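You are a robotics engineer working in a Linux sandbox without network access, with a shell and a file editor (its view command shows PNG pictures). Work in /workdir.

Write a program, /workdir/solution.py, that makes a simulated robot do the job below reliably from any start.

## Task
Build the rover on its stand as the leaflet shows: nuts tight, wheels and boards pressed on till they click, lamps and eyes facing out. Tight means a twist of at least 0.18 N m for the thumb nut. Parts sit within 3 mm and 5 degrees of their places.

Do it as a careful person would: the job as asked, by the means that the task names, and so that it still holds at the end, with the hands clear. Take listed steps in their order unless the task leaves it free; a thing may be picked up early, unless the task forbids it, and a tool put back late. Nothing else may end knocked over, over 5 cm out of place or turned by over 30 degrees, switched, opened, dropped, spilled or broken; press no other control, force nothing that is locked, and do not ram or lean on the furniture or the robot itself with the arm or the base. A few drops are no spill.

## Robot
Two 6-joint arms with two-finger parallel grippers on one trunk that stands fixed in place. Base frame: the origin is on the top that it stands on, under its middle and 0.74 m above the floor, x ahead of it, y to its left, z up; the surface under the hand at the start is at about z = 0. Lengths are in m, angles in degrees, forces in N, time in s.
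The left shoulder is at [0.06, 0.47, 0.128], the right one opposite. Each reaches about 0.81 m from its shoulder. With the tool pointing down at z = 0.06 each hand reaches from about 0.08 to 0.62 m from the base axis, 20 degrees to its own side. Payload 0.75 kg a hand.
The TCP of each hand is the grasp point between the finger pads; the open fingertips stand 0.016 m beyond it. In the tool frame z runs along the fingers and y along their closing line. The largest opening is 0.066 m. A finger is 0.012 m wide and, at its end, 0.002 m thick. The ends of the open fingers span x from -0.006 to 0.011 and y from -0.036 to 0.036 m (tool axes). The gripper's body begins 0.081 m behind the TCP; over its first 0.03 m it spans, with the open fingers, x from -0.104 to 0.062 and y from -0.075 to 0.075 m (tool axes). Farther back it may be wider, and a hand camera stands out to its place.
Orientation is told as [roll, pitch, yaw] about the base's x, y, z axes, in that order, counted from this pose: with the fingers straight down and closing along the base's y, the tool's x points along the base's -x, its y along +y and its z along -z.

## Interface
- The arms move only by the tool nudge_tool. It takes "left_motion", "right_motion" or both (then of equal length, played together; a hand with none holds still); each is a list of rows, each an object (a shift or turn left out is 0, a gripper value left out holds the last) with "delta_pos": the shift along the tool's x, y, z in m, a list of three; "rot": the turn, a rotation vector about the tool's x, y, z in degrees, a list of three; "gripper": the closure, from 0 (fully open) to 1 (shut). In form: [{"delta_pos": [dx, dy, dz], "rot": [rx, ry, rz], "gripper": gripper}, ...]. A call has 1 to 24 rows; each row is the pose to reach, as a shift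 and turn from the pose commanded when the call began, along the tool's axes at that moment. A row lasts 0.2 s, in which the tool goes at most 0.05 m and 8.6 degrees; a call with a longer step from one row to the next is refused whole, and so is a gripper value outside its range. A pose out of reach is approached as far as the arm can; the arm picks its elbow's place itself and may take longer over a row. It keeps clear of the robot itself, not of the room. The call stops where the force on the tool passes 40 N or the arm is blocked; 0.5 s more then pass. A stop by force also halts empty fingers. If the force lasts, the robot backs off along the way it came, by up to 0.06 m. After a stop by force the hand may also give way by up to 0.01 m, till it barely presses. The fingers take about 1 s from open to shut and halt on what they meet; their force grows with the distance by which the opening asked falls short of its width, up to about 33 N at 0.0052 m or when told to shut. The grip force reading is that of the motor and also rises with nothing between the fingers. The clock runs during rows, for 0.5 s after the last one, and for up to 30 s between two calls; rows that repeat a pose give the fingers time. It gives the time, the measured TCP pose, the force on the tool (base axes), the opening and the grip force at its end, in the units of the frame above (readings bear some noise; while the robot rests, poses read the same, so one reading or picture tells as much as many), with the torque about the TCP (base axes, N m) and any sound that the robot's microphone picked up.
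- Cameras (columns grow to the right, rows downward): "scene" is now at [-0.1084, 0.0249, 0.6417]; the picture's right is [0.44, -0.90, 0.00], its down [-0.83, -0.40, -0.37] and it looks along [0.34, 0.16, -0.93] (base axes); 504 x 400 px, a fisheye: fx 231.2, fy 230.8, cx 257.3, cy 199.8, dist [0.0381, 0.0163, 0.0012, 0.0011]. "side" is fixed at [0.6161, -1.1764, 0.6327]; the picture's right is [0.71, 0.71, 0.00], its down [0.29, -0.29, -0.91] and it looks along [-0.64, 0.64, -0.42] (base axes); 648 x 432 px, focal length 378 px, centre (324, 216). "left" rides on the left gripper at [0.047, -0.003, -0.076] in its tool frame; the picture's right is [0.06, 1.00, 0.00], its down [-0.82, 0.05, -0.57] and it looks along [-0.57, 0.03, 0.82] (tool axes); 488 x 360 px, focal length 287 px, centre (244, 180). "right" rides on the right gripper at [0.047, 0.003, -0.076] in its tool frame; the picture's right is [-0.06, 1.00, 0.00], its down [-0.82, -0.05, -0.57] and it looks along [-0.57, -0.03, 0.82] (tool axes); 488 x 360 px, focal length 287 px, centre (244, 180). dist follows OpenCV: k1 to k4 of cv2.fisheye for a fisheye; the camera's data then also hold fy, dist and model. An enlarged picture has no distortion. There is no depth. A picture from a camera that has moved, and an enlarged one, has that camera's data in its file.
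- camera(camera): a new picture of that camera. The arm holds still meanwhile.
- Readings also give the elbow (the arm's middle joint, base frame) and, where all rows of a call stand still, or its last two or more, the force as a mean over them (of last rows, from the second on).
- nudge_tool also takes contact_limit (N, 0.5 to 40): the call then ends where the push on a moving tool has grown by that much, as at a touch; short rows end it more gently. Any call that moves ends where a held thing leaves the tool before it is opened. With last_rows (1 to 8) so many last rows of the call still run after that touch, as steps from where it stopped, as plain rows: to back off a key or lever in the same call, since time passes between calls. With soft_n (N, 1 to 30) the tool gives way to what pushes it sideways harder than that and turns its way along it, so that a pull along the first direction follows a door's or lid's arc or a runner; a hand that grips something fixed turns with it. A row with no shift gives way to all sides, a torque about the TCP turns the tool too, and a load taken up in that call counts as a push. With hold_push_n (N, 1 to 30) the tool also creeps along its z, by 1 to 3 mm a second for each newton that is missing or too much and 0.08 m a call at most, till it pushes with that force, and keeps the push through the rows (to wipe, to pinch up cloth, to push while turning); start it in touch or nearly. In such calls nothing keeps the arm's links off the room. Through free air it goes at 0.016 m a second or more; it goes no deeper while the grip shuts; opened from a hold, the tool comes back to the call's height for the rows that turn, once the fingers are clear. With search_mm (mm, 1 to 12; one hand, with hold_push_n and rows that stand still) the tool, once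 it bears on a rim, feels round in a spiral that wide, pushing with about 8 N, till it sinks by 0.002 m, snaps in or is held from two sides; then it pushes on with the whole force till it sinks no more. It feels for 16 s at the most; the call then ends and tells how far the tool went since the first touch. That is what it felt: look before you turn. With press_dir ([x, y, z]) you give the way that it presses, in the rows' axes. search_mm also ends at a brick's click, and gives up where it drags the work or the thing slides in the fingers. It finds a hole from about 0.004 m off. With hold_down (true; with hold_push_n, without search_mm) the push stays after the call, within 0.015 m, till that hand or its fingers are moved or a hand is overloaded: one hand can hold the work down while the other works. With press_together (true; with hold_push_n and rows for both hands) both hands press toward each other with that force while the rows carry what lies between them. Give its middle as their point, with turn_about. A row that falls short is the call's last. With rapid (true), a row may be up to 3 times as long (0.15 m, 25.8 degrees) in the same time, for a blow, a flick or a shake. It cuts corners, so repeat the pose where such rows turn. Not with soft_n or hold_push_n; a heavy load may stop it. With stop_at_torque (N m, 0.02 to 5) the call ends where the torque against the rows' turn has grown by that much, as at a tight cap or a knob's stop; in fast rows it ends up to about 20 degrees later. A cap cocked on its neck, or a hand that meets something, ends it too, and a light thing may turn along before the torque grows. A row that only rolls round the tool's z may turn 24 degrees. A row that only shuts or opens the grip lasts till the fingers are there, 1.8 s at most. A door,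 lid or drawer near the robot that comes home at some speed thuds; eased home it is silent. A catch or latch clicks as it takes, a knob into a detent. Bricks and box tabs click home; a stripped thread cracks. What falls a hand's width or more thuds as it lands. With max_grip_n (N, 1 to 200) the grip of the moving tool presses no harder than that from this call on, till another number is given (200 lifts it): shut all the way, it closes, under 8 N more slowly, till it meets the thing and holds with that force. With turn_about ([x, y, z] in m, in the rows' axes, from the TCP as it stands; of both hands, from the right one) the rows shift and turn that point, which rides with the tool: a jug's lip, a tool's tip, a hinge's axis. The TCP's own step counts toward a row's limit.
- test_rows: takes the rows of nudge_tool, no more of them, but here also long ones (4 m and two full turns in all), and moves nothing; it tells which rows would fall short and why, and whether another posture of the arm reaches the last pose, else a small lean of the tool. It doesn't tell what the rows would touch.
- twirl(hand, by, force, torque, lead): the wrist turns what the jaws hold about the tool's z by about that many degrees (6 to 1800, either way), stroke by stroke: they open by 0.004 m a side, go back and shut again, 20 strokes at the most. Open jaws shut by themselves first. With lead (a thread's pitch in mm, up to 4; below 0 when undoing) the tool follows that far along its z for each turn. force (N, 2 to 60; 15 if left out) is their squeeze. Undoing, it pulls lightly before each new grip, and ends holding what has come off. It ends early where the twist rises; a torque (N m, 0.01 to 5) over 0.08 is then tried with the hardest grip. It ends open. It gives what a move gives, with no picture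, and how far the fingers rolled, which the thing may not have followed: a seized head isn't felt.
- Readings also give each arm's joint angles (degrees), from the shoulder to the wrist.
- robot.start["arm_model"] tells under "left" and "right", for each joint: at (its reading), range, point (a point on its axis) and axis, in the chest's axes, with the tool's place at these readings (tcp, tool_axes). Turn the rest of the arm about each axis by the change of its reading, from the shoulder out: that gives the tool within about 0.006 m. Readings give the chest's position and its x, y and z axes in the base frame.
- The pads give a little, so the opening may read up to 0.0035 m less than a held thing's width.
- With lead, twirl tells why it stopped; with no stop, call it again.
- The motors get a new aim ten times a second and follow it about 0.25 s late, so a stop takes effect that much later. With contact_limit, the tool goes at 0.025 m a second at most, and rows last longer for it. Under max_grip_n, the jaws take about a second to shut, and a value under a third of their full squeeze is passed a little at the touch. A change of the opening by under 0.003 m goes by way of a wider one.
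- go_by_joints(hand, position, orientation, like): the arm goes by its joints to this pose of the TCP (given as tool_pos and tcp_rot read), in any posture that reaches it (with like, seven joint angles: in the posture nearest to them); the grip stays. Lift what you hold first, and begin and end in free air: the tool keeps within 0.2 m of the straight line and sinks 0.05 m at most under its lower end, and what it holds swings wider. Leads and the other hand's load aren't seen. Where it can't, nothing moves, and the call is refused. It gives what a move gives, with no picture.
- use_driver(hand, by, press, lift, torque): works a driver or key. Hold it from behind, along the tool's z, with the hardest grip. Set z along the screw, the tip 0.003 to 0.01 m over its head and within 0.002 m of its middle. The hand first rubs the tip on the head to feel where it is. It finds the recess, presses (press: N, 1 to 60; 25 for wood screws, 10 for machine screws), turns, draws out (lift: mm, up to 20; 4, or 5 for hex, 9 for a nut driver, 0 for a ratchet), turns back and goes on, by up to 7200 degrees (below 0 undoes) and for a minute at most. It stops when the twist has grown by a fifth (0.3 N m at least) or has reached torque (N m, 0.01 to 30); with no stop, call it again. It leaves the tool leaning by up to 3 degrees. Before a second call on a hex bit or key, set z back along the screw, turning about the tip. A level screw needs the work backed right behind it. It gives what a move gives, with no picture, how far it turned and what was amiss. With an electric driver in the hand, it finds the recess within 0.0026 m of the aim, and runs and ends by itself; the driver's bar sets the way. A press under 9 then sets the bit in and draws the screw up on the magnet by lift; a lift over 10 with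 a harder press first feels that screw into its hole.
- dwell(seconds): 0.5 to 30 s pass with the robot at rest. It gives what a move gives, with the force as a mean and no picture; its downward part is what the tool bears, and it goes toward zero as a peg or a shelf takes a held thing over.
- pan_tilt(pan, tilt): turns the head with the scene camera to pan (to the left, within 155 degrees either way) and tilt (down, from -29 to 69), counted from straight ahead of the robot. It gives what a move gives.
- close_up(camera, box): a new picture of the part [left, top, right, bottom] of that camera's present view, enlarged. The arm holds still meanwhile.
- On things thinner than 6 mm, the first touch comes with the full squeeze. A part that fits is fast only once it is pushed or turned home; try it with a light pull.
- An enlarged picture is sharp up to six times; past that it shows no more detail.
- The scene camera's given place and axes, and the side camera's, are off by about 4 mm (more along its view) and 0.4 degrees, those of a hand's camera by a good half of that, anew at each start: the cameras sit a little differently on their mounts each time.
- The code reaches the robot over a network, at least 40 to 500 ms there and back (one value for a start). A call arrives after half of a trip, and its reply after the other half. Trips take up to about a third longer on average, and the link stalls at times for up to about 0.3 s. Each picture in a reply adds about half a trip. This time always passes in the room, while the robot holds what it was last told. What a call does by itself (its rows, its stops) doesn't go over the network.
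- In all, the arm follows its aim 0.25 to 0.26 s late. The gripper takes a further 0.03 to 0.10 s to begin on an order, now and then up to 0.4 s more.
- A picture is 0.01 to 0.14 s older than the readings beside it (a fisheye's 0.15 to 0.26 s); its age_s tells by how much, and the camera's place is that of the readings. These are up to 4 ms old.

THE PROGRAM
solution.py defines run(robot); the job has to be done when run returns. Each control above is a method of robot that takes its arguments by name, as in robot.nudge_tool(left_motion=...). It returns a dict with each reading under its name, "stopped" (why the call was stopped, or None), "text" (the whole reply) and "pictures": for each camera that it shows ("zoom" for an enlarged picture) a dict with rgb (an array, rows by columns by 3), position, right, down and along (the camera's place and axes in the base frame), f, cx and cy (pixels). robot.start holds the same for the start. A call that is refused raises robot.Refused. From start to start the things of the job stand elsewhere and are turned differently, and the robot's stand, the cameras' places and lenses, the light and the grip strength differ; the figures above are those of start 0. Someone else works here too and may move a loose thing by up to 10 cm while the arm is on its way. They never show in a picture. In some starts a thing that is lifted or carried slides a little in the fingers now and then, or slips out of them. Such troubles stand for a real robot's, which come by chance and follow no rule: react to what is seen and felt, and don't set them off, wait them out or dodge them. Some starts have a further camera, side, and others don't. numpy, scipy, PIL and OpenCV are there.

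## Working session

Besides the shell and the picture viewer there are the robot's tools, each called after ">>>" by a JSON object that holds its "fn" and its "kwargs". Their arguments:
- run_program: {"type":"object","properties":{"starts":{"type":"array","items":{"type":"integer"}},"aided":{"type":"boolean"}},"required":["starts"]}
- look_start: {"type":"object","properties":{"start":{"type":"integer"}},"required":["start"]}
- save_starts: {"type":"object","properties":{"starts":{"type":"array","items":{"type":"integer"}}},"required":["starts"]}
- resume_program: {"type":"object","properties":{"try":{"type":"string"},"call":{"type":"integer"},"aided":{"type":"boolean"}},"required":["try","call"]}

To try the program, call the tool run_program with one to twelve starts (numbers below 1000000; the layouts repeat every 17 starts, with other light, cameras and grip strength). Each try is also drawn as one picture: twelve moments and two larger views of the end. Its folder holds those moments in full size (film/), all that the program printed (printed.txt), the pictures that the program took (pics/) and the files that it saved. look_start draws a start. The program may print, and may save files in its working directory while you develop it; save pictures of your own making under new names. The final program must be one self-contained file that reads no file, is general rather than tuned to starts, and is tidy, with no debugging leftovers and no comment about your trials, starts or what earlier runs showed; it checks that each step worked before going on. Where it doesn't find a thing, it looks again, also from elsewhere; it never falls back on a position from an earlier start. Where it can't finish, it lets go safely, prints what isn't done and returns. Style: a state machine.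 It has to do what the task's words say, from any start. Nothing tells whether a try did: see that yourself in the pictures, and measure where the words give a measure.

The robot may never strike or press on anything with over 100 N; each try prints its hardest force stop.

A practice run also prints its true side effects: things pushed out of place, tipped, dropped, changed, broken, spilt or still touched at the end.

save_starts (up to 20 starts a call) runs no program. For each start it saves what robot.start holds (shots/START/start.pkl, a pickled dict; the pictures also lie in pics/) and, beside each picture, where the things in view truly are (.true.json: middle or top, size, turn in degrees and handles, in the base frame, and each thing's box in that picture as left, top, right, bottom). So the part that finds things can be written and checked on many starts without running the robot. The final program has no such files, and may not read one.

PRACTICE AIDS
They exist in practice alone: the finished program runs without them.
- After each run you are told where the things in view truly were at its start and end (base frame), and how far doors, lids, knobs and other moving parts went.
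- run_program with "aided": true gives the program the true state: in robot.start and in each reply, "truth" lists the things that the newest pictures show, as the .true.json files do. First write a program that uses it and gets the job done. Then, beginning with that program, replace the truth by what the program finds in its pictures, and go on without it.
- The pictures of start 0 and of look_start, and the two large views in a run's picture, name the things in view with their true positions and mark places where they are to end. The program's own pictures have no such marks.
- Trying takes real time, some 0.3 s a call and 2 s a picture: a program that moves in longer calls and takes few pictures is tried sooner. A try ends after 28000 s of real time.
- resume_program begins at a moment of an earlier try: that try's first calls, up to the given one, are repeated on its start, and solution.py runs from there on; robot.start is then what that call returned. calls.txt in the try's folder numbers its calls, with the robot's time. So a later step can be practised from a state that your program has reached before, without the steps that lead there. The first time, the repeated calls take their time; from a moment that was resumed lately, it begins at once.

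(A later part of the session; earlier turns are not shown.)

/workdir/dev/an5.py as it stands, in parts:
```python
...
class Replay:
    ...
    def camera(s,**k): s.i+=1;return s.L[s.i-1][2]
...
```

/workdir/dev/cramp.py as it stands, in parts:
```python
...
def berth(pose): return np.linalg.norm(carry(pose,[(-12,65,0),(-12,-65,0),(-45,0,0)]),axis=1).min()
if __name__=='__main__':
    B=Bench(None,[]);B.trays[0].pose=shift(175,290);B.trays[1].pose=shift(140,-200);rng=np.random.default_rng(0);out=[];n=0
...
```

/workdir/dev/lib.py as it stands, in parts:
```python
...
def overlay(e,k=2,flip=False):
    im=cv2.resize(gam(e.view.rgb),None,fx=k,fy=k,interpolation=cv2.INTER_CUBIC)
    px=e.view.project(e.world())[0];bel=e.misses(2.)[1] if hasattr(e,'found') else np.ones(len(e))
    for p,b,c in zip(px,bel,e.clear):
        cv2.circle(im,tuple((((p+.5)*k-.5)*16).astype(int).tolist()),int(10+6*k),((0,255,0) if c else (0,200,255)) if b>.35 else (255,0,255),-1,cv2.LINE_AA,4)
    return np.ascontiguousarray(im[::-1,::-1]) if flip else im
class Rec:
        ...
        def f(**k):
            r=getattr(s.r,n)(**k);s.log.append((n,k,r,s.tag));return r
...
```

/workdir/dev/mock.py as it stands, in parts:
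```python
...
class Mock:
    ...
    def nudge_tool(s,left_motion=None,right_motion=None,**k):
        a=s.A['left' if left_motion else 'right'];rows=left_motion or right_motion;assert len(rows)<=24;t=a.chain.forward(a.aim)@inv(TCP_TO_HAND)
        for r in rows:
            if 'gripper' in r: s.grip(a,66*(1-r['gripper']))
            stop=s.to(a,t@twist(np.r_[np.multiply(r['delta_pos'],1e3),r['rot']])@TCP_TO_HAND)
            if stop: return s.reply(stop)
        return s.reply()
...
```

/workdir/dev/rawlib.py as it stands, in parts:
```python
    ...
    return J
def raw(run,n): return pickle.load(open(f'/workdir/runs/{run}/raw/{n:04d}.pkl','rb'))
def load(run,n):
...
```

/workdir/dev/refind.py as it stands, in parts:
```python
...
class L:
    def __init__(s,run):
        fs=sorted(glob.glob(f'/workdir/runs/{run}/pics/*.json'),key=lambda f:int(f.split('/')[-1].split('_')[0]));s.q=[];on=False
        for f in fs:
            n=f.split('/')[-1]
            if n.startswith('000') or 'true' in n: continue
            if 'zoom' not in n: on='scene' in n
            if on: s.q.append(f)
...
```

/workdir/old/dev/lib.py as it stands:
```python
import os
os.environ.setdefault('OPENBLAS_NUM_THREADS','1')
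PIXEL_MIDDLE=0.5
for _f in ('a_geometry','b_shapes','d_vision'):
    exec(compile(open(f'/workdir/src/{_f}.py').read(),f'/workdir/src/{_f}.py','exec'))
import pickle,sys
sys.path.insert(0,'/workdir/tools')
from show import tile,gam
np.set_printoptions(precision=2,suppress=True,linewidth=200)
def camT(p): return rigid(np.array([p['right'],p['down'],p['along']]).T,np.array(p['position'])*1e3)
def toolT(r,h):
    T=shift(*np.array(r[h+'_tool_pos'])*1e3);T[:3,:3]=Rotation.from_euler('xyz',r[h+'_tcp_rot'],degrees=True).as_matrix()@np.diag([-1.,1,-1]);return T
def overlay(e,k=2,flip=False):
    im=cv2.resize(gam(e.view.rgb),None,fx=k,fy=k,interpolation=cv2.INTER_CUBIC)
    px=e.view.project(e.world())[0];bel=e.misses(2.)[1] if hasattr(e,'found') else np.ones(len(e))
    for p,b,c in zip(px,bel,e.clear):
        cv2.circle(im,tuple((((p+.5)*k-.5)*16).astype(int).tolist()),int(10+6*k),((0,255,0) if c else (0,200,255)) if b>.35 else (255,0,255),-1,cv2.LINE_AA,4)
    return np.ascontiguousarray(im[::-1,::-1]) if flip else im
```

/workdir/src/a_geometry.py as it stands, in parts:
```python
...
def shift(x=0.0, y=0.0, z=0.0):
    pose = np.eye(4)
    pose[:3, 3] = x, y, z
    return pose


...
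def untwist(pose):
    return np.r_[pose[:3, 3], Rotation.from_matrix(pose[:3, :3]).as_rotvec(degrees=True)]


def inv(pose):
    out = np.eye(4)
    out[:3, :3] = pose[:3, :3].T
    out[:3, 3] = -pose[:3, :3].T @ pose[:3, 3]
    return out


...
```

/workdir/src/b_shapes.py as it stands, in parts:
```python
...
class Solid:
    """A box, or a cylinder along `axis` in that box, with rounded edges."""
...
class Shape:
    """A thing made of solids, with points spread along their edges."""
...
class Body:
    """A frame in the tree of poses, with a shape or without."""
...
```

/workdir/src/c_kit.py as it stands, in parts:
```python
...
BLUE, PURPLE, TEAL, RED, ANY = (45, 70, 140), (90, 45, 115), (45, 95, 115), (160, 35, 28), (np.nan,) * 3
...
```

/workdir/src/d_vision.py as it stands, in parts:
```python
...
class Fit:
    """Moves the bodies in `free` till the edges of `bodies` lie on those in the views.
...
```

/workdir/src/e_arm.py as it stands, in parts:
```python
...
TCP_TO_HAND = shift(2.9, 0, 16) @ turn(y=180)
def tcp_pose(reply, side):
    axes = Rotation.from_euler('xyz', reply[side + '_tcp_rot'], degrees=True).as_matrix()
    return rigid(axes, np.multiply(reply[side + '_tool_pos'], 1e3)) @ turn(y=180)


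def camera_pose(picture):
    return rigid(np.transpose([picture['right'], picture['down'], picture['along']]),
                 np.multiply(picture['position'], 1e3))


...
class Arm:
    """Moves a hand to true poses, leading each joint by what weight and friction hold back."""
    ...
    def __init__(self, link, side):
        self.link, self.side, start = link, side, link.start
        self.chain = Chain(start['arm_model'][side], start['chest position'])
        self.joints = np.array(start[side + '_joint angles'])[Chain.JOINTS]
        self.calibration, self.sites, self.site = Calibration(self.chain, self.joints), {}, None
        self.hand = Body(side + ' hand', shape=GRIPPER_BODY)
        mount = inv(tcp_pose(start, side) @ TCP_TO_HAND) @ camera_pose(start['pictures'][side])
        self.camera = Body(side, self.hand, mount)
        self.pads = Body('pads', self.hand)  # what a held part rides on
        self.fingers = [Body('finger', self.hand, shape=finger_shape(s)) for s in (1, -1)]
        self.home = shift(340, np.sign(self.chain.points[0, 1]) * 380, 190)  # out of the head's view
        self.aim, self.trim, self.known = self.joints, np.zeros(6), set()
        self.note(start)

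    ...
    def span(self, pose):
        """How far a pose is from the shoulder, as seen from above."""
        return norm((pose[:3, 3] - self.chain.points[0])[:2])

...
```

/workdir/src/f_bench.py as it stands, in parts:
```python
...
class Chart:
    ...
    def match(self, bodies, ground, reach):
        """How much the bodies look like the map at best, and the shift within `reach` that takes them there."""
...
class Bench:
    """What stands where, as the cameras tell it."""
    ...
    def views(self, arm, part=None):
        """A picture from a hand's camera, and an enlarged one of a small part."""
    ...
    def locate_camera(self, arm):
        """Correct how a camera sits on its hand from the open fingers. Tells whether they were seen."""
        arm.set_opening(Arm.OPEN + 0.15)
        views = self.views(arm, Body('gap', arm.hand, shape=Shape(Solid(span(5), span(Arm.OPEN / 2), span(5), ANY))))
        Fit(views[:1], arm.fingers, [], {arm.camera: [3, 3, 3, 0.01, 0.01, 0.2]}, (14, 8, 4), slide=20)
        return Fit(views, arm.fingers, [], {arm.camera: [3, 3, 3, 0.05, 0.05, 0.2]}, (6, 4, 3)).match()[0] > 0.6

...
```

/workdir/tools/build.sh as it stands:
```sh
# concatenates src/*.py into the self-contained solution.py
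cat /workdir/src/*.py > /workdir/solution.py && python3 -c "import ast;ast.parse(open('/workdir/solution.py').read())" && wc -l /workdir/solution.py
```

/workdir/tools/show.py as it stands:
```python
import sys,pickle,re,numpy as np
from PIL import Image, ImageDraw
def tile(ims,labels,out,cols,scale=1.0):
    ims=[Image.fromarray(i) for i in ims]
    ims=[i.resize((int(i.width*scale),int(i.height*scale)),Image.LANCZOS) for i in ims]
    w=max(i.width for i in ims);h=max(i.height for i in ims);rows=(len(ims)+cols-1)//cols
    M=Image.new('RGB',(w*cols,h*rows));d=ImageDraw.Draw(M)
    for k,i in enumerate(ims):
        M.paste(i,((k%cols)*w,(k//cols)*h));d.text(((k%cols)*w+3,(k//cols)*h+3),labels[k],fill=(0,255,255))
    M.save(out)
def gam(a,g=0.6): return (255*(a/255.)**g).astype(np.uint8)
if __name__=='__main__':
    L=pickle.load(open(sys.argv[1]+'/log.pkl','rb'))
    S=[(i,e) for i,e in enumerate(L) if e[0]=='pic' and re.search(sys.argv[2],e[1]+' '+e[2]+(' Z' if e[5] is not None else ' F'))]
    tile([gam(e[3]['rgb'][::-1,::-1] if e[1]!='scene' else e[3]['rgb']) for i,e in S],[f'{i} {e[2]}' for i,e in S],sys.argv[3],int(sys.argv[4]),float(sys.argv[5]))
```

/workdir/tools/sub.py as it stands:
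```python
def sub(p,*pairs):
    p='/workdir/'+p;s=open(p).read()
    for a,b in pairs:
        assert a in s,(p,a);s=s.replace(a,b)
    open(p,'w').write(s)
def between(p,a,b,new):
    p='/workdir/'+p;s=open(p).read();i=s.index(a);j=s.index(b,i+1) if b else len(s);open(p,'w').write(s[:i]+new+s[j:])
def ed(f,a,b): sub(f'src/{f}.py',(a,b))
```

View /workdir/tmp/a.png

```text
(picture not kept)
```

```bash
cd /workdir; cat src/d_vision.py; grep -n "def finger_shape" -A12 src/c_kit.py
```

```text
# ---------------------------------------------------------------- vision

class View:
    """A pinhole picture taken by `camera`, which is a Body, as are the `fingers` in front of it."""

    def __init__(self, picture, camera, fingers=()):
        self.rgb, self.f, self.camera, self.fingers = picture['rgb'], picture['f'], camera, fingers
        self.centre = np.array([picture['cx'], picture['cy']]) - 0.5
        self.smooth = cv2.GaussianBlur(self.rgb.astype(np.float32), (0, 0), 0.8)

    def fixed(self):
        """A copy that stays where it is when the hand moves on."""
        view = copy.copy(self)
        view.camera, *view.fingers = (Body(body.name, None, body.pose, body.shape)
                                      for body in (self.camera, *self.fingers))
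        return view

    def project(self, points):
        seen = carry(inv(self.camera.pose), points)
        depth = np.maximum(seen[..., 2:], 1.0)
        return self.f * seen[..., :2] / depth + self.centre, seen

    def contains(self, pixels, margin):
        return np.all((pixels > margin) & (pixels < np.array(self.rgb.shape[1::-1]) - 1 - margin), axis=-1)

    def sample(self, pixels, image=None):
        return cv2.remap(self.smooth if image is None else image, pixels.astype(np.float32), None,
                         cv2.INTER_LINEAR, borderMode=cv2.BORDER_REPLICATE)


def cast(scene, origin, rays):
    """The nearest solid along each ray: distance, body index, solid index and colour."""
    depth = np.full(len(rays), np.inf)
    which, solid_of = np.full(len(rays), -1), np.full(len(rays), -1)
    colour = np.full((len(rays), 3), np.nan)
    for index, body in enumerate(scene):
        back = inv(body.pose)
        eye, way = carry(back, origin), rays @ back[:3, :3].T + 1e-9
        near = np.flatnonzero(Solid(*zip(body.shape.lo, body.shape.hi), None).hit(eye, way) < depth)
        if not len(near):
            continue
        hits = np.array([solid.hit(eye, way[near]) for solid in body.shape.solids])
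        first, distance = hits.argmin(0), hits.min(0)
        closer = distance < depth[near]
        near, first = near[closer], first[closer]
        depth[near], which[near], solid_of[near] = distance[closer], index, first
        colour[near] = np.array([solid.colour for solid in body.shape.solids], float)[first]
    return depth, which, solid_of, colour


class Edges:
    """The edge points of `bodies` that a view should show, and the edges found near them."""

    def __init__(self, view, bodies, scene, gap=5.0):
        self.view, self.bodies = view, bodies
        eye, scene, rows = view.camera.pose[:3, 3], [*scene, *view.fingers], []
        for index, body in enumerate(bodies):
            shape, pose = body.shape, body.pose
            sharp, point, out, weight = shape.outline(carry(inv(pose), eye))
            pixels, seen = view.project(carry(pose, point))
            share = np.minimum(1, shape.spacing * view.f / np.maximum(seen[:, 2], 1) / gap)
            chosen = (np.arange(len(point)) * 0.618034) % 1 < share
            k = np.flatnonzero(chosen & (weight > 0.03) & (seen[:, 2] > 20) & view.contains(pixels, 3))
            rows.append(np.c_[point[k], carry(pose, sharp[k]), out[k] @ pose[:3, :3].T,
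                              shape.tangent[k] @ pose[:3, :3].T, weight[k], k, shape.owner[k],
                              np.full(len(k), index), np.full(len(k), scene.index(body))])
        rows = np.vstack(rows)
        sharp, out, owner, own = rows[:, 3:6], rows[:, 6:9], rows[:, 14], rows[:, 16]
        distance = np.linalg.norm(sharp - eye, axis=1)
        aside = np.maximum(0.2, 0.9 * distance / view.f)
        rays = unit(np.vstack([sharp - out * aside[:, None], sharp + out * aside[:, None]]) - eye)
        depth, which, solid, colour = (np.stack(np.split(a, 2)) for a in cast(scene, eye, rays))
        mine = (which == own) & (solid == owner)
        depth = np.minimum(depth, 1e4)
        hidden = (~mine & (depth < distance - 1.0 - 4 * aside)).any(0)
        step = np.nan_to_num(colour[1] - colour[0])
        alike = (colour[0] == colour[1]).all(1)
        seam = alike & ~mine.all(0) & (np.abs(depth[0] - depth[1]) < 1.0 + 4 * aside)
        keep = mine.any(0) & ~hidden & ~seam
        rows, step, alike = rows[keep], step[keep], alike[keep]
        self.points, self.index, self.body = rows[:, :3], rows[:, 13].astype(int), rows[:, 15].astype(int)
        self.clear = np.linalg.norm(step, axis=1) > 45
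        self.step = unit(step)
        self.weight = rows[:, 12] * np.where(self.clear, 1.0, np.where(alike, 0.3, 0.5))
        self.pixels, seen = view.project(self.world())
        along = unit(view.project(self.world() + 0.1 * rows[:, 9:12])[0] - self.pixels)
        outward = view.project(self.world() + 0.1 * rows[:, 6:9])[0] - self.pixels
        self.normal = along[:, ::-1] * [1, -1]
        self.normal *= np.sign(dot(self.normal, outward))[:, None]
        self.along, self.scale = along, view.f / seen[:, 2]

    def __len__(self):
        return len(self.points)

    def world(self):
        poses = np.array([body.pose for body in self.bodies])[self.body]
        return np.einsum('nij,nj->ni', poses[:, :3, :3], self.points) + poses[:, :3, 3]

    def contrast(self, slope, level):
        """How much a colour slope across each edge point is like the one expected there."""
        size = np.linalg.norm(slope, axis=-1)
        agree = dot(slope, self.step[:, None]) / (size + 1e-6)
        size = size * np.where(self.clear[:, None], np.clip(0.4 + agree, 0.05, 1), 1)
        ratio = (size / (3.0 + 0.045 * level)) ** 2
        return size, ratio / (1 + ratio)

    def seek(self, reach):
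        """Keep the best few edges within `reach` pixels of each point, along its normal."""
        steps = np.arange(-reach - 2, reach + 3)
        line = self.pixels[:, None] + steps[None, :, None] * self.normal[:, None]
        profile = sum(self.view.sample(line + s * self.along[:, None]) for s in (-1.5, 0, 1.5)) / 3
        size, strength = self.contrast((profile[:, 2:] - profile[:, :-2]) / 2, profile[:, 1:-1].mean(-1))
        before, here, after = size[:, :-2], size[:, 1:-1], size[:, 2:]
        around = cv2.dilate(size.astype(np.float32), np.ones((1, 7), np.uint8))[:, 1:-1]
        peaks = strength[:, 1:-1] * ((here > before) & (here >= after)) * here / (around + 1e-6)
        peaks *= self.view.contains(line[:, 2:-2], 1)
        place = steps[2:-2] + np.clip((after - before) / (2 * (2 * here - before - after) + 1e-6), -0.5, 0.5)
        best = np.argsort(-peaks, axis=1)[:, :4]
        self.found, self.strength = (np.take_along_axis(a, best, axis=1) for a in (place, peaks))

    def misses(self, width):
        """Each point's distance to its likeliest edge in pixels, and the belief in that edge."""
        pixels, seen = self.view.project(self.world())
        miss = self.found - dot(pixels - self.pixels, self.normal)[:, None]
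        width = np.maximum(width, 0.2 * self.scale)[:, None]
        belief = self.strength / (1 + (miss / width) ** 2) ** 2
        best = belief.argmax(1)[:, None]
        return np.take_along_axis(miss, best, 1)[:, 0], np.take_along_axis(belief, best, 1)[:, 0], seen

    def slopes(self, seen):
        """How each point moves across its edge in the picture as it moves in the room."""
        across = np.c_[self.normal, -dot(self.normal, seen[:, :2]) / seen[:, 2]] * self.view.f / seen[:, 2:]
        return across @ self.view.camera.pose[:3, :3].T

    def trust(self, belief, width, worth):
        return self.weight * belief / ((0.6 ** 2 + (0.25 * self.scale) ** 2) / worth + (0.3 * width) ** 2)

    def slide(self, reach):
        """The shift of all points within `reach` pixels that meets most edges, and its score."""
        pitch = max(1.5, reach / 14)
        image = cv2.GaussianBlur(self.view.smooth, (0, 0), 0.6 * pitch)
        grid = np.arange(-reach, reach + 0.1, pitch)
        shifts = np.stack(np.meshgrid(grid, grid), axis=-1).reshape(-1, 2)
        at, half = (self.pixels[:, None] + shifts).astype(np.float32), 0.6 * pitch * self.normal[:, None]
        outer, inner = self.view.sample(at + half, image), self.view.sample(at - half, image)
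        strength = self.contrast((outer - inner) / 3, (outer[..., 1] + inner[..., 1]) / 2)[1]
        score = self.weight @ strength / self.weight.sum() * (1 - 0.1 * dot(shifts, shifts) / reach ** 2)
        return shifts[score.argmax()], score.max()


class Fit:
    """Moves the bodies in `free` till the edges of `bodies` lie on those in the views.

    `free` gives each movable body's doubt along and about its own axes. `reaches` are the
    search ranges of the rounds in pixels; `slide` is that of a first rough shift."""

    MOST_POINTS = 50  # points on one edge share their errors, so many are worth no more than this

    def __init__(self, views, bodies, scene, free, reaches=(10, 4), slide=0):
        self.free = list(free)
        self.first = [body.local for body in self.free]
        self.stiffness = 1 / np.maximum(np.concatenate([free[body] for body in self.free]), 1e-4) ** 2
        for count, reach in enumerate(reaches):
            self.edges = [edges for edges in (Edges(view, bodies, scene) for view in views) if len(edges)]
            for edges in self.edges:
                if slide and not count:
                    sparse = Edges(edges.view, bodies, scene, gap=max(5, len(edges) / 40))
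                    edges.pixels = edges.pixels + (sparse if len(sparse) else edges).slide(slide)[0]
                edges.seek(reach)
            if slide and not count:
                self.step(None)
            for width in np.geomspace(reach * 0.7, max(1.0, reach / 6), 6):
                self.step(width)

    def step(self, width):
        gone = np.concatenate([untwist(inv(first) @ body.local) for body, first in zip(self.free, self.first)])
        normal, pull = np.diag(self.stiffness), -self.stiffness * gone
        worth = 1 / (1 + sum(edges.weight.sum() for edges in self.edges) / self.MOST_POINTS)
        for edges in self.edges:
            miss, belief, seen = edges.misses(width or 1)
            if width is None:
                miss, belief = dot(edges.pixels - edges.view.project(edges.world())[0], edges.normal), 0.01
            rows, trust = self.jacobian(edges, seen), edges.trust(belief, width or 10, worth)
            normal, pull = normal + rows.T @ (rows * trust[:, None]), pull + rows.T @ (trust * miss)
        self.covariance = np.linalg.inv(normal)
        for body, change in zip(self.free, (self.covariance @ pull).reshape(-1, 6)):
            body.local = body.local @ twist(change)

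    def jacobian(self, edges, seen):
        slope, points, columns = edges.slopes(seen), edges.world(), []
        for body in self.free:
            sign = np.array([b.rides_on(body) for b in edges.bodies], float) - edges.view.camera.rides_on(body)
            pose = body.pose
            local = slope @ pose[:3, :3] * sign[edges.body, None]
            columns += [local, np.radians(np.cross(carry(inv(pose), points), local))]
        return np.hstack(columns)

    def match(self, bodies=None):
        """The share of the bodies' edge points that lie on edges, and how many were in sight."""
        met = total = 0.0
        for edges in self.edges:
            weight = edges.weight * np.array([bodies is None or body in bodies for body in edges.bodies])[edges.body]
            met, total = met + weight @ np.minimum(1, 2 * edges.misses(2.0)[1]), total + weight.sum()
        return met / max(total, 1e-6), total
30:def finger_shape(side):
31-    def level(z, bulge=0.0):
32-        inner, outer = 0.078 * z, min(1.55 + 0.41 * z, 25)
33-        return [(x, side * y, z) for x, y in ((-5.05 - 0.36 * z - bulge / 4, inner), (5.05 + 0.315 * z, inner),
34-                                              (-5.05 - 0.21 * z - bulge, outer), (5.05 + 0.19 * z, outer))]
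35-
36-    return Shape(Hull(level(0) + level(32), BLACK), Hull(level(32) + level(48), BLACK, 0),
37-                 Hull(level(48) + level(63, 11) + level(75, 11), BLACK, 0), spacing=1.0)
38-
39-
40-def stand_shape():
41-    return Shape(Solid(span(72), span(52), (0, 7.6), STEEL, 0.6),
42-                 Solid(span(52), span(STAND_BLOCK / 2), (7.6, 31), STEEL, 0.9),
```

```bash
cd /workdir/dev; cat > cam.py <<'EOF'
# replays locate_camera on the first hand pictures of runs
from lib import *
import json
from PIL import Image
def load(f):
    p=json.load(open(f));p['rgb']=np.array(Image.open(f[:-5]+'.png').convert('RGB'));return p
START=pickle.load(open('/workdir/shots/0/start.pkl','rb'))
class L:
    def __init__(s,run,side,k=0):
        fs=sorted([f for f in glob.glob(run+'/pics/*.json') if 'true' not in f and '/000_' not in f],key=lambda f:int(f.split('/')[-1].split('_')[0]))
        i=[i for i,f in enumerate(fs) if f.endswith(side+'.json')][k];s.q=fs[i:i+2];s.side=side
        n=run.split('start')[-1];f=f'/workdir/shots/{n}/start.pkl';s.start=pickle.load(open(f,'rb')) if os.path.exists(f) else START
    def call(s,c,**k): p=load(s.q[c!='camera']);return {'pictures':{s.side:p,'zoom':p}}
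def get(run,side,k=0):
    l=L(run,side,k);a=Arm(l,side);B=Bench(l,[a]);first=a.camera.local
    ok=B.locate_camera(a);V=B.views(a,Body('gap',a.hand,shape=Shape(Solid(span(5),span(33),span(5),ANY))))
    return a,B,V,first,ok
if __name__=='__main__':
    ims=[];N=[]
    for run in sorted(glob.glob('/workdir/runs/'+sys.argv[1])):
        o=run[-3:]
        for side in('left','right'):
            a,B,V,first,ok=get(run,side);f=Fit(V,a.fingers,[],{a.camera:[.001]*6},(3,))
            o+=f' | {ok} {f.match()[0]:.2f} {untwist(inv(first)@a.camera.local).round(1)[[0,1,2,5]]} f{V[0].f:.0f}'
            ims+=[overlay(e,1) for e in f.edges];N+=[side]*len(f.edges)
        print(o)
    tile(ims[:8],N[:8],'/workdir/tmp/a.png',2)
EOF
python3 cam.py '0[34][04]_start1??'; python3 cam.py 040_start134 >/dev/null; python3 - <<'EOF'
from lib import *
for n in (0,1,2,123):
    s=pickle.load(open(f'/workdir/shots/{n}/start.pkl','rb'))
    print(n,[untwist(inv(tcp_pose(s,k)@TCP_TO_HAND)@camera_pose(s['pictures'][k])).round(1) for k in('left','right')])
EOF
```

```text
112 | True 0.83 [ 0.   1.5 -1.3  0.1] f287 | True 0.83 [-3.1  1.3 -3.7 -0. ] f287
113 | True 0.84 [ 2.6  0.7 -0.8 -0. ] f287 | True 0.81 [ 2.2  2.1  1.4 -0. ] f287
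114 | True 0.83 [ 0.1  2.2 -3.2 -0.1] f287 | True 0.86 [-2.1 -1.2 -2.   0. ] f287
115 | True 0.84 [ 0.8  0.1  2.1 -0. ] f287 | True 0.84 [ 0.6 -0.4  1.5  0. ] f287
116 | True 0.81 [ 2.1  3.8 -4.2 -0. ] f287 | True 0.95 [-2.2 -4.  -1.7  0.1] f287
117 | True 0.89 [ 0.5  0.2 -7.1  0. ] f287 | True 0.86 [-1.4 -3.2  6.  -0. ] f287
118 | True 0.84 [ 0.6  1.  -0.5 -0. ] f287 | True 0.82 [-0.5  0.1  5.6  0. ] f287
119 | True 0.82 [ 1.9  3.4 -5.7 -0. ] f287 | True 0.82 [-3.3  1.2  0.8 -0.1] f287
120 | True 0.82 [ 0.7  3.2 -2.1 -0. ] f287 | True 0.83 [-0.4  1.1  0.6 -0.1] f287
121 | True 0.84 [ 1.3  0.2  4.8 -0.1] f287 | True 0.83 [-1.4 -1.6  2.8  0.1] f287
122 | True 0.83 [ 2.2  0.9  1.4 -0.1] f287 | True 0.85 [ 3.6 -0.1 -0.7 -0. ] f287
123 | True 0.84 [-0.1  0.6  2.8  0.1] f287 | True 0.86 [ 2.8 -1.3 -0.6  0.1] f287
124 | True 0.83 [ 0.3  2.2 -3.2 -0.1] f287 | True 0.84 [-3.8 -1.5 -0.5  0.1] f287
125 | True 0.82 [-0.1  2.5 -3.3  0. ] f287 | True 0.82 [-0.9  2.5 -5.2 -0. ] f287
126 | True 0.85 [ 2.8  0.6 -4.1 -0. ] f287 | True 0.81 [-1.4  1.   1.   0. ] f287
127 | True 0.82 [ 2.   2.4 -2.5 -0.1] f287 | True 0.83 [ 0.   0.1  3.3 -0. ] f287
128 | True 0.84 [ 1.   1.1 -1.8 -0.1] f287 | True 0.92 [ 2.8 -1.9 -3.2 -0. ] f287
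129 | True 0.82 [ 1.   1.1  0.4 -0.1] f287 | True 0.83 [1.5 0.3 5.8 0.1] f287
130 | True 0.85 [ 2.5  0.1  0.5 -0.1] f287 | True 0.84 [ 0.5  0.   1.3 -0.1] f287
131 | True 0.83 [ 2.  -0.1  4.1  0. ] f287 | True 0.84 [ 0.3 -0.1  2.5  0. ] f287
132 | True 0.84 [-0.9  0.3  2.9 -0. ] f287 | True 0.80 [-0.6  2.9  1.8 -0. ] f287
133 | True 0.84 [ 2.1  0.3  0.4 -0.1] f287 | True 0.82 [-1.4  0.   5.6 -0. ] f287
134 | True 0.81 [ 3.4  1.9  1.8 -0.1] f287 | False 0.48 [-1.1  3.   2.2 -0. ] f287
135 | True 0.82 [2.2 2.1 0.7 0. ] f287 | True 0.86 [ 0.5 -0.2 -0.6 -0.1] f287
0 [array([-44.3,  -3.4,  90.5, 104.4, 110.7,  35. ]), array([-44.4,   2.6,  92.4, 110. , 103.6,  32.7])]
1 [array([-44.4,  -2.6,  89.5, 104.3, 110.9,  34.9]), array([-44.1,   3.2,  93.2, 109.9, 103.8,  32.7])]
2 [array([-44. ,  -2.6,  90.1, 104.4, 110.7,  35.1]), array([-43.9,   2.9,  92.5, 110. , 103.6,  32.8])]
123 [array([-44.1,  -2.3,  89.4, 104.2, 110.8,  35. ]), array([-43.6,   2.8,  92.9, 110. , 103.5,  32.9])]
```

View /workdir/tmp/a.png

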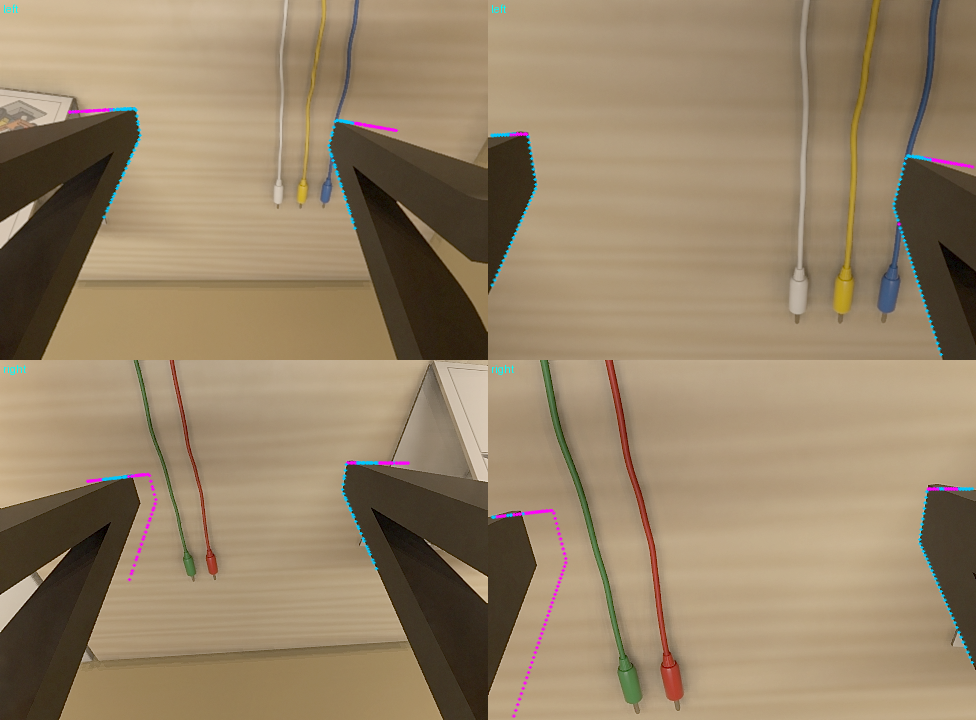

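```bash
cd /workdir; cat > /tmp/e.py <<'EOF'
from sub import ed,between
between('src/f_bench.py',"        Fit(views[:1], arm.fingers, [], {arm.camera: [3, 3, 3, 0.01","\n    # Lost parts",'''        first, tried = arm.camera.local, []
        for nearer in 0, 6, -6, 12, -12:
            arm.camera.local = first @ shift(z=nearer)
            Fit(views[:1], arm.fingers, [], {arm.camera: [3, 3, 3, 0.01, 0.01, 0.2]}, (14, 8, 4), slide=24)
            fit = Fit(views, arm.fingers, [], {arm.camera: [3, 3, 3, 0.05, 0.05, 0.2]}, (6, 4, 3))
            tried.append((fit.match()[0], arm.camera.local))
            if tried[-1][0] > 0.76:
                break
        share, arm.camera.local = max(tried, key=itemgetter(0))
        return share > 0.6
''')
EOF
cd tools; PYTHONPATH=. python3 /tmp/e.py; cd ../dev; python3 cam.py '040_start13?'; python3 - <<'EOF'
L=[l.split() for l in open('/workdir/runs/040_start131/calls.txt')][150:330]
print(' '.join((f'[{l[0]}]' if int(l[0])%10==0 else '')+{'nudge_tool':'n','camera':'C','close_up':'Z','test_rows':'t','go_by_joints':'J'}[l[3]] for l in L))
EOF
```

```text
130 | True 0.85 [ 2.5  0.1  0.5 -0.1] f287 | True 0.84 [ 0.5  0.   1.3 -0. ] f287
131 | True 0.83 [ 2.  -0.1  4.1  0. ] f287 | True 0.84 [ 0.3 -0.1  2.5  0. ] f287
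132 | True 0.84 [-0.9  0.3  2.9 -0. ] f287 | True 0.80 [-0.6  2.9  1.8 -0. ] f287
133 | True 0.84 [ 2.1  0.3  0.4 -0.1] f287 | True 0.82 [-1.4  0.   5.6 -0. ] f287
134 | True 0.81 [ 3.4  1.9  1.8 -0.1] f287 | True 0.81 [ 1.6  1.2 10.2  0.1] f287
135 | True 0.82 [2.2 2.1 0.7 0. ] f287 | True 0.86 [ 0.5 -0.2 -0.6 -0.1] f287
n C Z n n C Z n n [160]n t n C Z n C Z t t [170]t n C Z n C n n C Z [180]n n C n C Z n C Z n [190]n n n n C Z n n C Z [200]n n n C Z n n C Z n [210]n n C Z n n C Z n n [220]n C Z n n C Z n n C [230]Z n n n t n C Z n C [240]Z t t t n C Z n C n [250]n C Z n n C n C Z n [260]C Z n n n n n C Z n [270]n C Z n n n t n C Z [280]n C Z n J t t n C Z [290]n C n n C Z n n C Z [300]n C Z n n n C Z n n [310]C Z n n C Z n n C Z [320]n n C Z n n n t n C [330]Z
```

>>> {"fn": "save_starts", "kwargs": {"starts": [134,131,500,501,502,503,504,505,506,507,508,509,510,511,512,513,514,515,516,517]}}

```text
shots/134: start.pkl, pics/000_scene.true.json, pics/000_right.true.json, pics/000_left.true.json, pics/000_side.true.json
shots/131: start.pkl, pics/000_scene.true.json, pics/000_right.true.json, pics/000_left.true.json, pics/000_side.true.json
shots/500: start.pkl, pics/000_scene.true.json, pics/000_right.true.json, pics/000_left.true.json, pics/000_side.true.json
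shots/501: start.pkl, pics/000_scene.true.json, pics/000_right.true.json, pics/000_left.true.json, pics/000_side.true.json
shots/502: start.pkl, pics/000_scene.true.json, pics/000_right.true.json, pics/000_left.true.json, pics/000_side.true.json
shots/503: start.pkl, pics/000_scene.true.json, pics/000_right.true.json, pics/000_left.true.json, pics/000_side.true.json
shots/504: start.pkl, pics/000_scene.true.json, pics/000_right.true.json, pics/000_left.true.json, pics/000_side.true.json
shots/505: start.pkl, pics/000_scene.true.json, pics/000_right.true.json, pics/000_left.true.json, pics/000_side.true.json
shots/506: start.pkl, pics/000_scene.true.json, pics/000_right.true.json, pics/000_left.true.json, pics/000_side.true.json
shots/507: start.pkl, pics/000_scene.true.json, pics/000_right.true.json, pics/000_left.true.json, pics/000_side.true.json
shots/508: start.pkl, pics/000_scene.true.json, pics/000_right.true.json, pics/000_left.true.json, pics/000_side.true.json
shots/509: start.pkl, pics/000_scene.true.json, pics/000_right.true.json, pics/000_left.true.json, pics/000_side.true.json
shots/510: start.pkl, pics/000_scene.true.json, pics/000_right.true.json, pics/000_left.true.json, pics/000_side.true.json
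shots/511: start.pkl, pics/000_scene.true.json, pics/000_right.true.json, pics/000_left.true.json, pics/000_side.true.json
shots/512: start.pkl, pics/000_scene.true.json, pics/000_right.true.json, pics/000_left.true.json, pics/000_side.true.json
shots/513: start.pkl, pics/000_scene.true.json, pics/000_right.true.json, pics/000_left.true.json, pics/000_side.true.json
shots/514: start.pkl, pics/000_scene.true.json, pics/000_right.true.json, pics/000_left.true.json, pics/000_side.true.json
shots/515: start.pkl, pics/000_scene.true.json, pics/000_right.true.json, pics/000_left.true.json, pics/000_side.true.json
shots/516: start.pkl, pics/000_scene.true.json, pics/000_right.true.json, pics/000_left.true.json, pics/000_side.true.json
shots/517: start.pkl, pics/000_scene.true.json, pics/000_right.true.json, pics/000_left.true.json, pics/000_side.true.json
```

>>> {"fn": "save_starts", "kwargs": {"starts": [518,519,520,521,522,523,524,525,526,527,528,529,530,531,532,533,534,535,536,537]}}

```text
shots/518: start.pkl, pics/000_scene.true.json, pics/000_right.true.json, pics/000_left.true.json, pics/000_side.true.json
shots/519: start.pkl, pics/000_scene.true.json, pics/000_right.true.json, pics/000_left.true.json, pics/000_side.true.json
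shots/520: start.pkl, pics/000_scene.true.json, pics/000_right.true.json, pics/000_left.true.json, pics/000_side.true.json
shots/521: start.pkl, pics/000_scene.true.json, pics/000_right.true.json, pics/000_left.true.json, pics/000_side.true.json
shots/522: start.pkl, pics/000_scene.true.json, pics/000_right.true.json, pics/000_left.true.json, pics/000_side.true.json
shots/523: start.pkl, pics/000_scene.true.json, pics/000_right.true.json, pics/000_left.true.json, pics/000_side.true.json
shots/524: start.pkl, pics/000_scene.true.json, pics/000_right.true.json, pics/000_left.true.json, pics/000_side.true.json
shots/525: start.pkl, pics/000_scene.true.json, pics/000_right.true.json, pics/000_left.true.json, pics/000_side.true.json
shots/526: start.pkl, pics/000_scene.true.json, pics/000_right.true.json, pics/000_left.true.json, pics/000_side.true.json
shots/527: start.pkl, pics/000_scene.true.json, pics/000_right.true.json, pics/000_left.true.json, pics/000_side.true.json
shots/528: start.pkl, pics/000_scene.true.json, pics/000_right.true.json, pics/000_left.true.json, pics/000_side.true.json
shots/529: start.pkl, pics/000_scene.true.json, pics/000_right.true.json, pics/000_left.true.json, pics/000_side.true.json
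shots/530: start.pkl, pics/000_scene.true.json, pics/000_right.true.json, pics/000_left.true.json, pics/000_side.true.json
shots/531: start.pkl, pics/000_scene.true.json, pics/000_right.true.json, pics/000_left.true.json, pics/000_side.true.json
shots/532: start.pkl, pics/000_scene.true.json, pics/000_right.true.json, pics/000_left.true.json, pics/000_side.true.json
shots/533: start.pkl, pics/000_scene.true.json, pics/000_right.true.json, pics/000_left.true.json, pics/000_side.true.json
shots/534: start.pkl, pics/000_scene.true.json, pics/000_right.true.json, pics/000_left.true.json, pics/000_side.true.json
shots/535: start.pkl, pics/000_scene.true.json, pics/000_right.true.json, pics/000_left.true.json, pics/000_side.true.json
shots/536: start.pkl, pics/000_scene.true.json, pics/000_right.true.json, pics/000_left.true.json, pics/000_side.true.json
shots/537: start.pkl, pics/000_scene.true.json, pics/000_right.true.json, pics/000_left.true.json, pics/000_side.true.json
```

>>> {"fn": "save_starts", "kwargs": {"starts": [538,539,540,541,542,543,544,545,546,547,548,549,550,551,552,553,554,555,556,557]}}

```text
shots/538: start.pkl, pics/000_scene.true.json, pics/000_right.true.json, pics/000_left.true.json, pics/000_side.true.json
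shots/539: start.pkl, pics/000_scene.true.json, pics/000_right.true.json, pics/000_left.true.json, pics/000_side.true.json
shots/540: start.pkl, pics/000_scene.true.json, pics/000_right.true.json, pics/000_left.true.json, pics/000_side.true.json
shots/541: start.pkl, pics/000_scene.true.json, pics/000_right.true.json, pics/000_left.true.json, pics/000_side.true.json
shots/542: start.pkl, pics/000_scene.true.json, pics/000_right.true.json, pics/000_left.true.json, pics/000_side.true.json
shots/543: start.pkl, pics/000_scene.true.json, pics/000_right.true.json, pics/000_left.true.json, pics/000_side.true.json
shots/544: start.pkl, pics/000_scene.true.json, pics/000_right.true.json, pics/000_left.true.json, pics/000_side.true.json
shots/545: start.pkl, pics/000_scene.true.json, pics/000_right.true.json, pics/000_left.true.json, pics/000_side.true.json
shots/546: start.pkl, pics/000_scene.true.json, pics/000_right.true.json, pics/000_left.true.json, pics/000_side.true.json
shots/547: start.pkl, pics/000_scene.true.json, pics/000_right.true.json, pics/000_left.true.json, pics/000_side.true.json
shots/548: start.pkl, pics/000_scene.true.json, pics/000_right.true.json, pics/000_left.true.json, pics/000_side.true.json
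shots/549: start.pkl, pics/000_scene.true.json, pics/000_right.true.json, pics/000_left.true.json, pics/000_side.true.json
shots/550: start.pkl, pics/000_scene.true.json, pics/000_right.true.json, pics/000_left.true.json, pics/000_side.true.json
shots/551: start.pkl, pics/000_scene.true.json, pics/000_right.true.json, pics/000_left.true.json, pics/000_side.true.json
shots/552: start.pkl, pics/000_scene.true.json, pics/000_right.true.json, pics/000_left.true.json, pics/000_side.true.json
shots/553: start.pkl, pics/000_scene.true.json, pics/000_right.true.json, pics/000_left.true.json, pics/000_side.true.json
shots/554: start.pkl, pics/000_scene.true.json, pics/000_right.true.json, pics/000_left.true.json, pics/000_side.true.json
shots/555: start.pkl, pics/000_scene.true.json, pics/000_right.true.json, pics/000_left.true.json, pics/000_side.true.json
shots/556: start.pkl, pics/000_scene.true.json, pics/000_right.true.json, pics/000_left.true.json, pics/000_side.true.json
shots/557: start.pkl, pics/000_scene.true.json, pics/000_right.true.json, pics/000_left.true.json, pics/000_side.true.json
```

```bash
cd /workdir; cat > solution.py <<'EOF'
import numpy as np
from scipy.spatial.transform import Rotation as R
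def run(robot):
    s=robot.start;M=R.from_euler('xyz',s['right_tcp_rot'],degrees=True).as_matrix()@np.diag([-1,1,-1]);out=np.array([-.174,-.985,0]);p0=np.array(s['right_tool_pos'])
    robot.camera(camera='right')
    for i in range(8):
        r=robot.nudge_tool(right_motion=[{'delta_pos':(M.T@out*d).tolist()} for d in(.001,.002)])
        print(2*i+2,round((np.array(r['right_tool_pos'])-p0)@out*1e3,1),r['right_ft_force'],[l for l in r['text'].split('\n') if 'heard' in l])
    robot.camera(camera='right')
EOF
cd dev; cat > cam2.py <<'EOF'
from lib import *
class L:
    def __init__(s,f): s.start=pickle.load(open(f,'rb'))
    def call(s,c,camera,**k): p=s.start['pictures'][camera];return {'pictures':{camera:p,'zoom':p}}
out=[]
for f in glob.glob('/workdir/shots/*/start.pkl'):
    l=L(f)
    for side in('left','right'):
        a=Arm(l,side);B=Bench(l,[a]);first=a.camera.local;ok=B.locate_camera(a)
        out.append((round(Fit(B.views(a),a.fingers,[],{a.camera:[.001]*6},(3,)).match()[0],2),f.split('/')[-2],side,*untwist(inv(first)@a.camera.local)[:3].round(1)))
out.sort();print(len(out));[print(*o) for o in out[:5]];d=np.array([o[3:] for o in out]);print(d.mean(0),d.std(0),np.abs(d).max(0))
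EOF
python3 cam2.py
```

```text
156
0.71 134 right 1.7 0.5 10.7
0.73 6 left -1.2 2.6 3.4
0.73 9 right 0.9 2.4 0.9
0.74 513 left -0.9 2.2 1.1
0.74 516 left 0.5 1.7 0.0
[-0.09  0.31  0.15] [1.42 1.47 2.92] [ 4.7  4.2 10.7]
```

>>> {"fn": "resume_program", "kwargs": {"try": "040_start131", "call": 230}}

```text
start 131: the program ran to its end; ended at 270 s after 10 calls; force stops 0; side effects: kit wheel1 is still touched; picture: runs/044_start131/film.png
truly, at the start (base frame, m): build stand middle [0.18, 0.004, 0.02], turned -97.0 degrees; rover chassis middle [0.19, 0.305, 0.04], turned -85.0 degrees; battery pack middle [0.046, 0.308, 0.019], turned -85.0 degrees; rover deck middle [0.199, 0.202, 0.019], turned -85.0 degrees; range finder middle [0.082, -0.329, 0.018], turned -93.0 degrees; drive motor middle [0.244, -0.286, 0.015], turned -3.0 degrees; deck spacer middle [0.03, 0.228, 0.021], turned -85.0 degrees; light bar middle [0.041, -0.226, 0.013], turned 177.0 degrees; drive motor middle [0.247, -0.224, 0.015], turned -3.0 degrees; deck spacer middle [0.035, 0.176, 0.021], turned -85.0 degrees; light bar middle [0.036, -0.316, 0.013], turned 177.0 degrees; drive wheel middle [0.149, -0.349, 0.034], turned -3.0 degrees; drive wheel middle [0.239, -0.355, 0.034], turned -3.0 degrees; thumb nut middle [0.078, 0.233, 0.011], turned -85.0 degrees; thumb nut middle [0.083, 0.181, 0.011], turned -85.0 degrees; computer module middle [0.16, -0.209, 0.012], turned -93.0 degrees
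truly, at the end (base frame, m): build stand middle [0.179, -0.051, 0.02], turned -99.0 degrees; rover chassis middle [0.182, -0.053, 0.049], turned -99.0 degrees; battery pack middle [0.046, 0.308, 0.019], turned -85.0 degrees; rover deck middle [0.199, 0.202, 0.019], turned -85.0 degrees; range finder middle [0.082, -0.329, 0.018], turned -93.0 degrees; drive motor middle [0.194, -0.018, 0.045], turned -10.0 degrees; deck spacer middle [0.03, 0.228, 0.021], turned -85.0 degrees; light bar middle [0.041, -0.226, 0.013], turned 177.0 degrees; drive motor middle [0.182, -0.09, 0.045], turned -10.0 degrees; deck spacer middle [0.035, 0.176, 0.021], turned -85.0 degrees; light bar middle [0.035, -0.316, 0.013], turned 177.0 degrees; drive wheel middle [0.149, -0.35, 0.034], turned -3.0 degrees; drive wheel middle [0.156, -0.115, 0.043], turned -9.0 degrees; thumb nut middle [0.078, 0.233, 0.011], turned -85.0 degrees; thumb nut middle [0.083, 0.181, 0.011], turned -85.0 degrees; computer module middle [0.16, -0.21, 0.012], turned -93.0 degrees
2 0.1 [2.2, 8.0, 2.6] []
4 0.9 [2.6, 9.8, 2.0] []
6 2.0 [2.8, 11.2, -0.7] []
8 2.1 [4.3, 14.5, -1.8] []
10 6.0 [3.4, 10.4, -1.6] ['heard: pop']
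12 8.2 [3.1, 10.5, -1.7] []
14 12.0 [2.7, 10.8, -2.6] []
16 14.1 [3.0, 10.1, -2.3] []
```

```bash
cd /workdir; sh tools/build.sh; awk 'length>120' solution.py; python3 -c "import solution"; cp solution.py old/solution_045.py; cp -r src old/src_045
```

```text
2267 /workdir/solution.py
```

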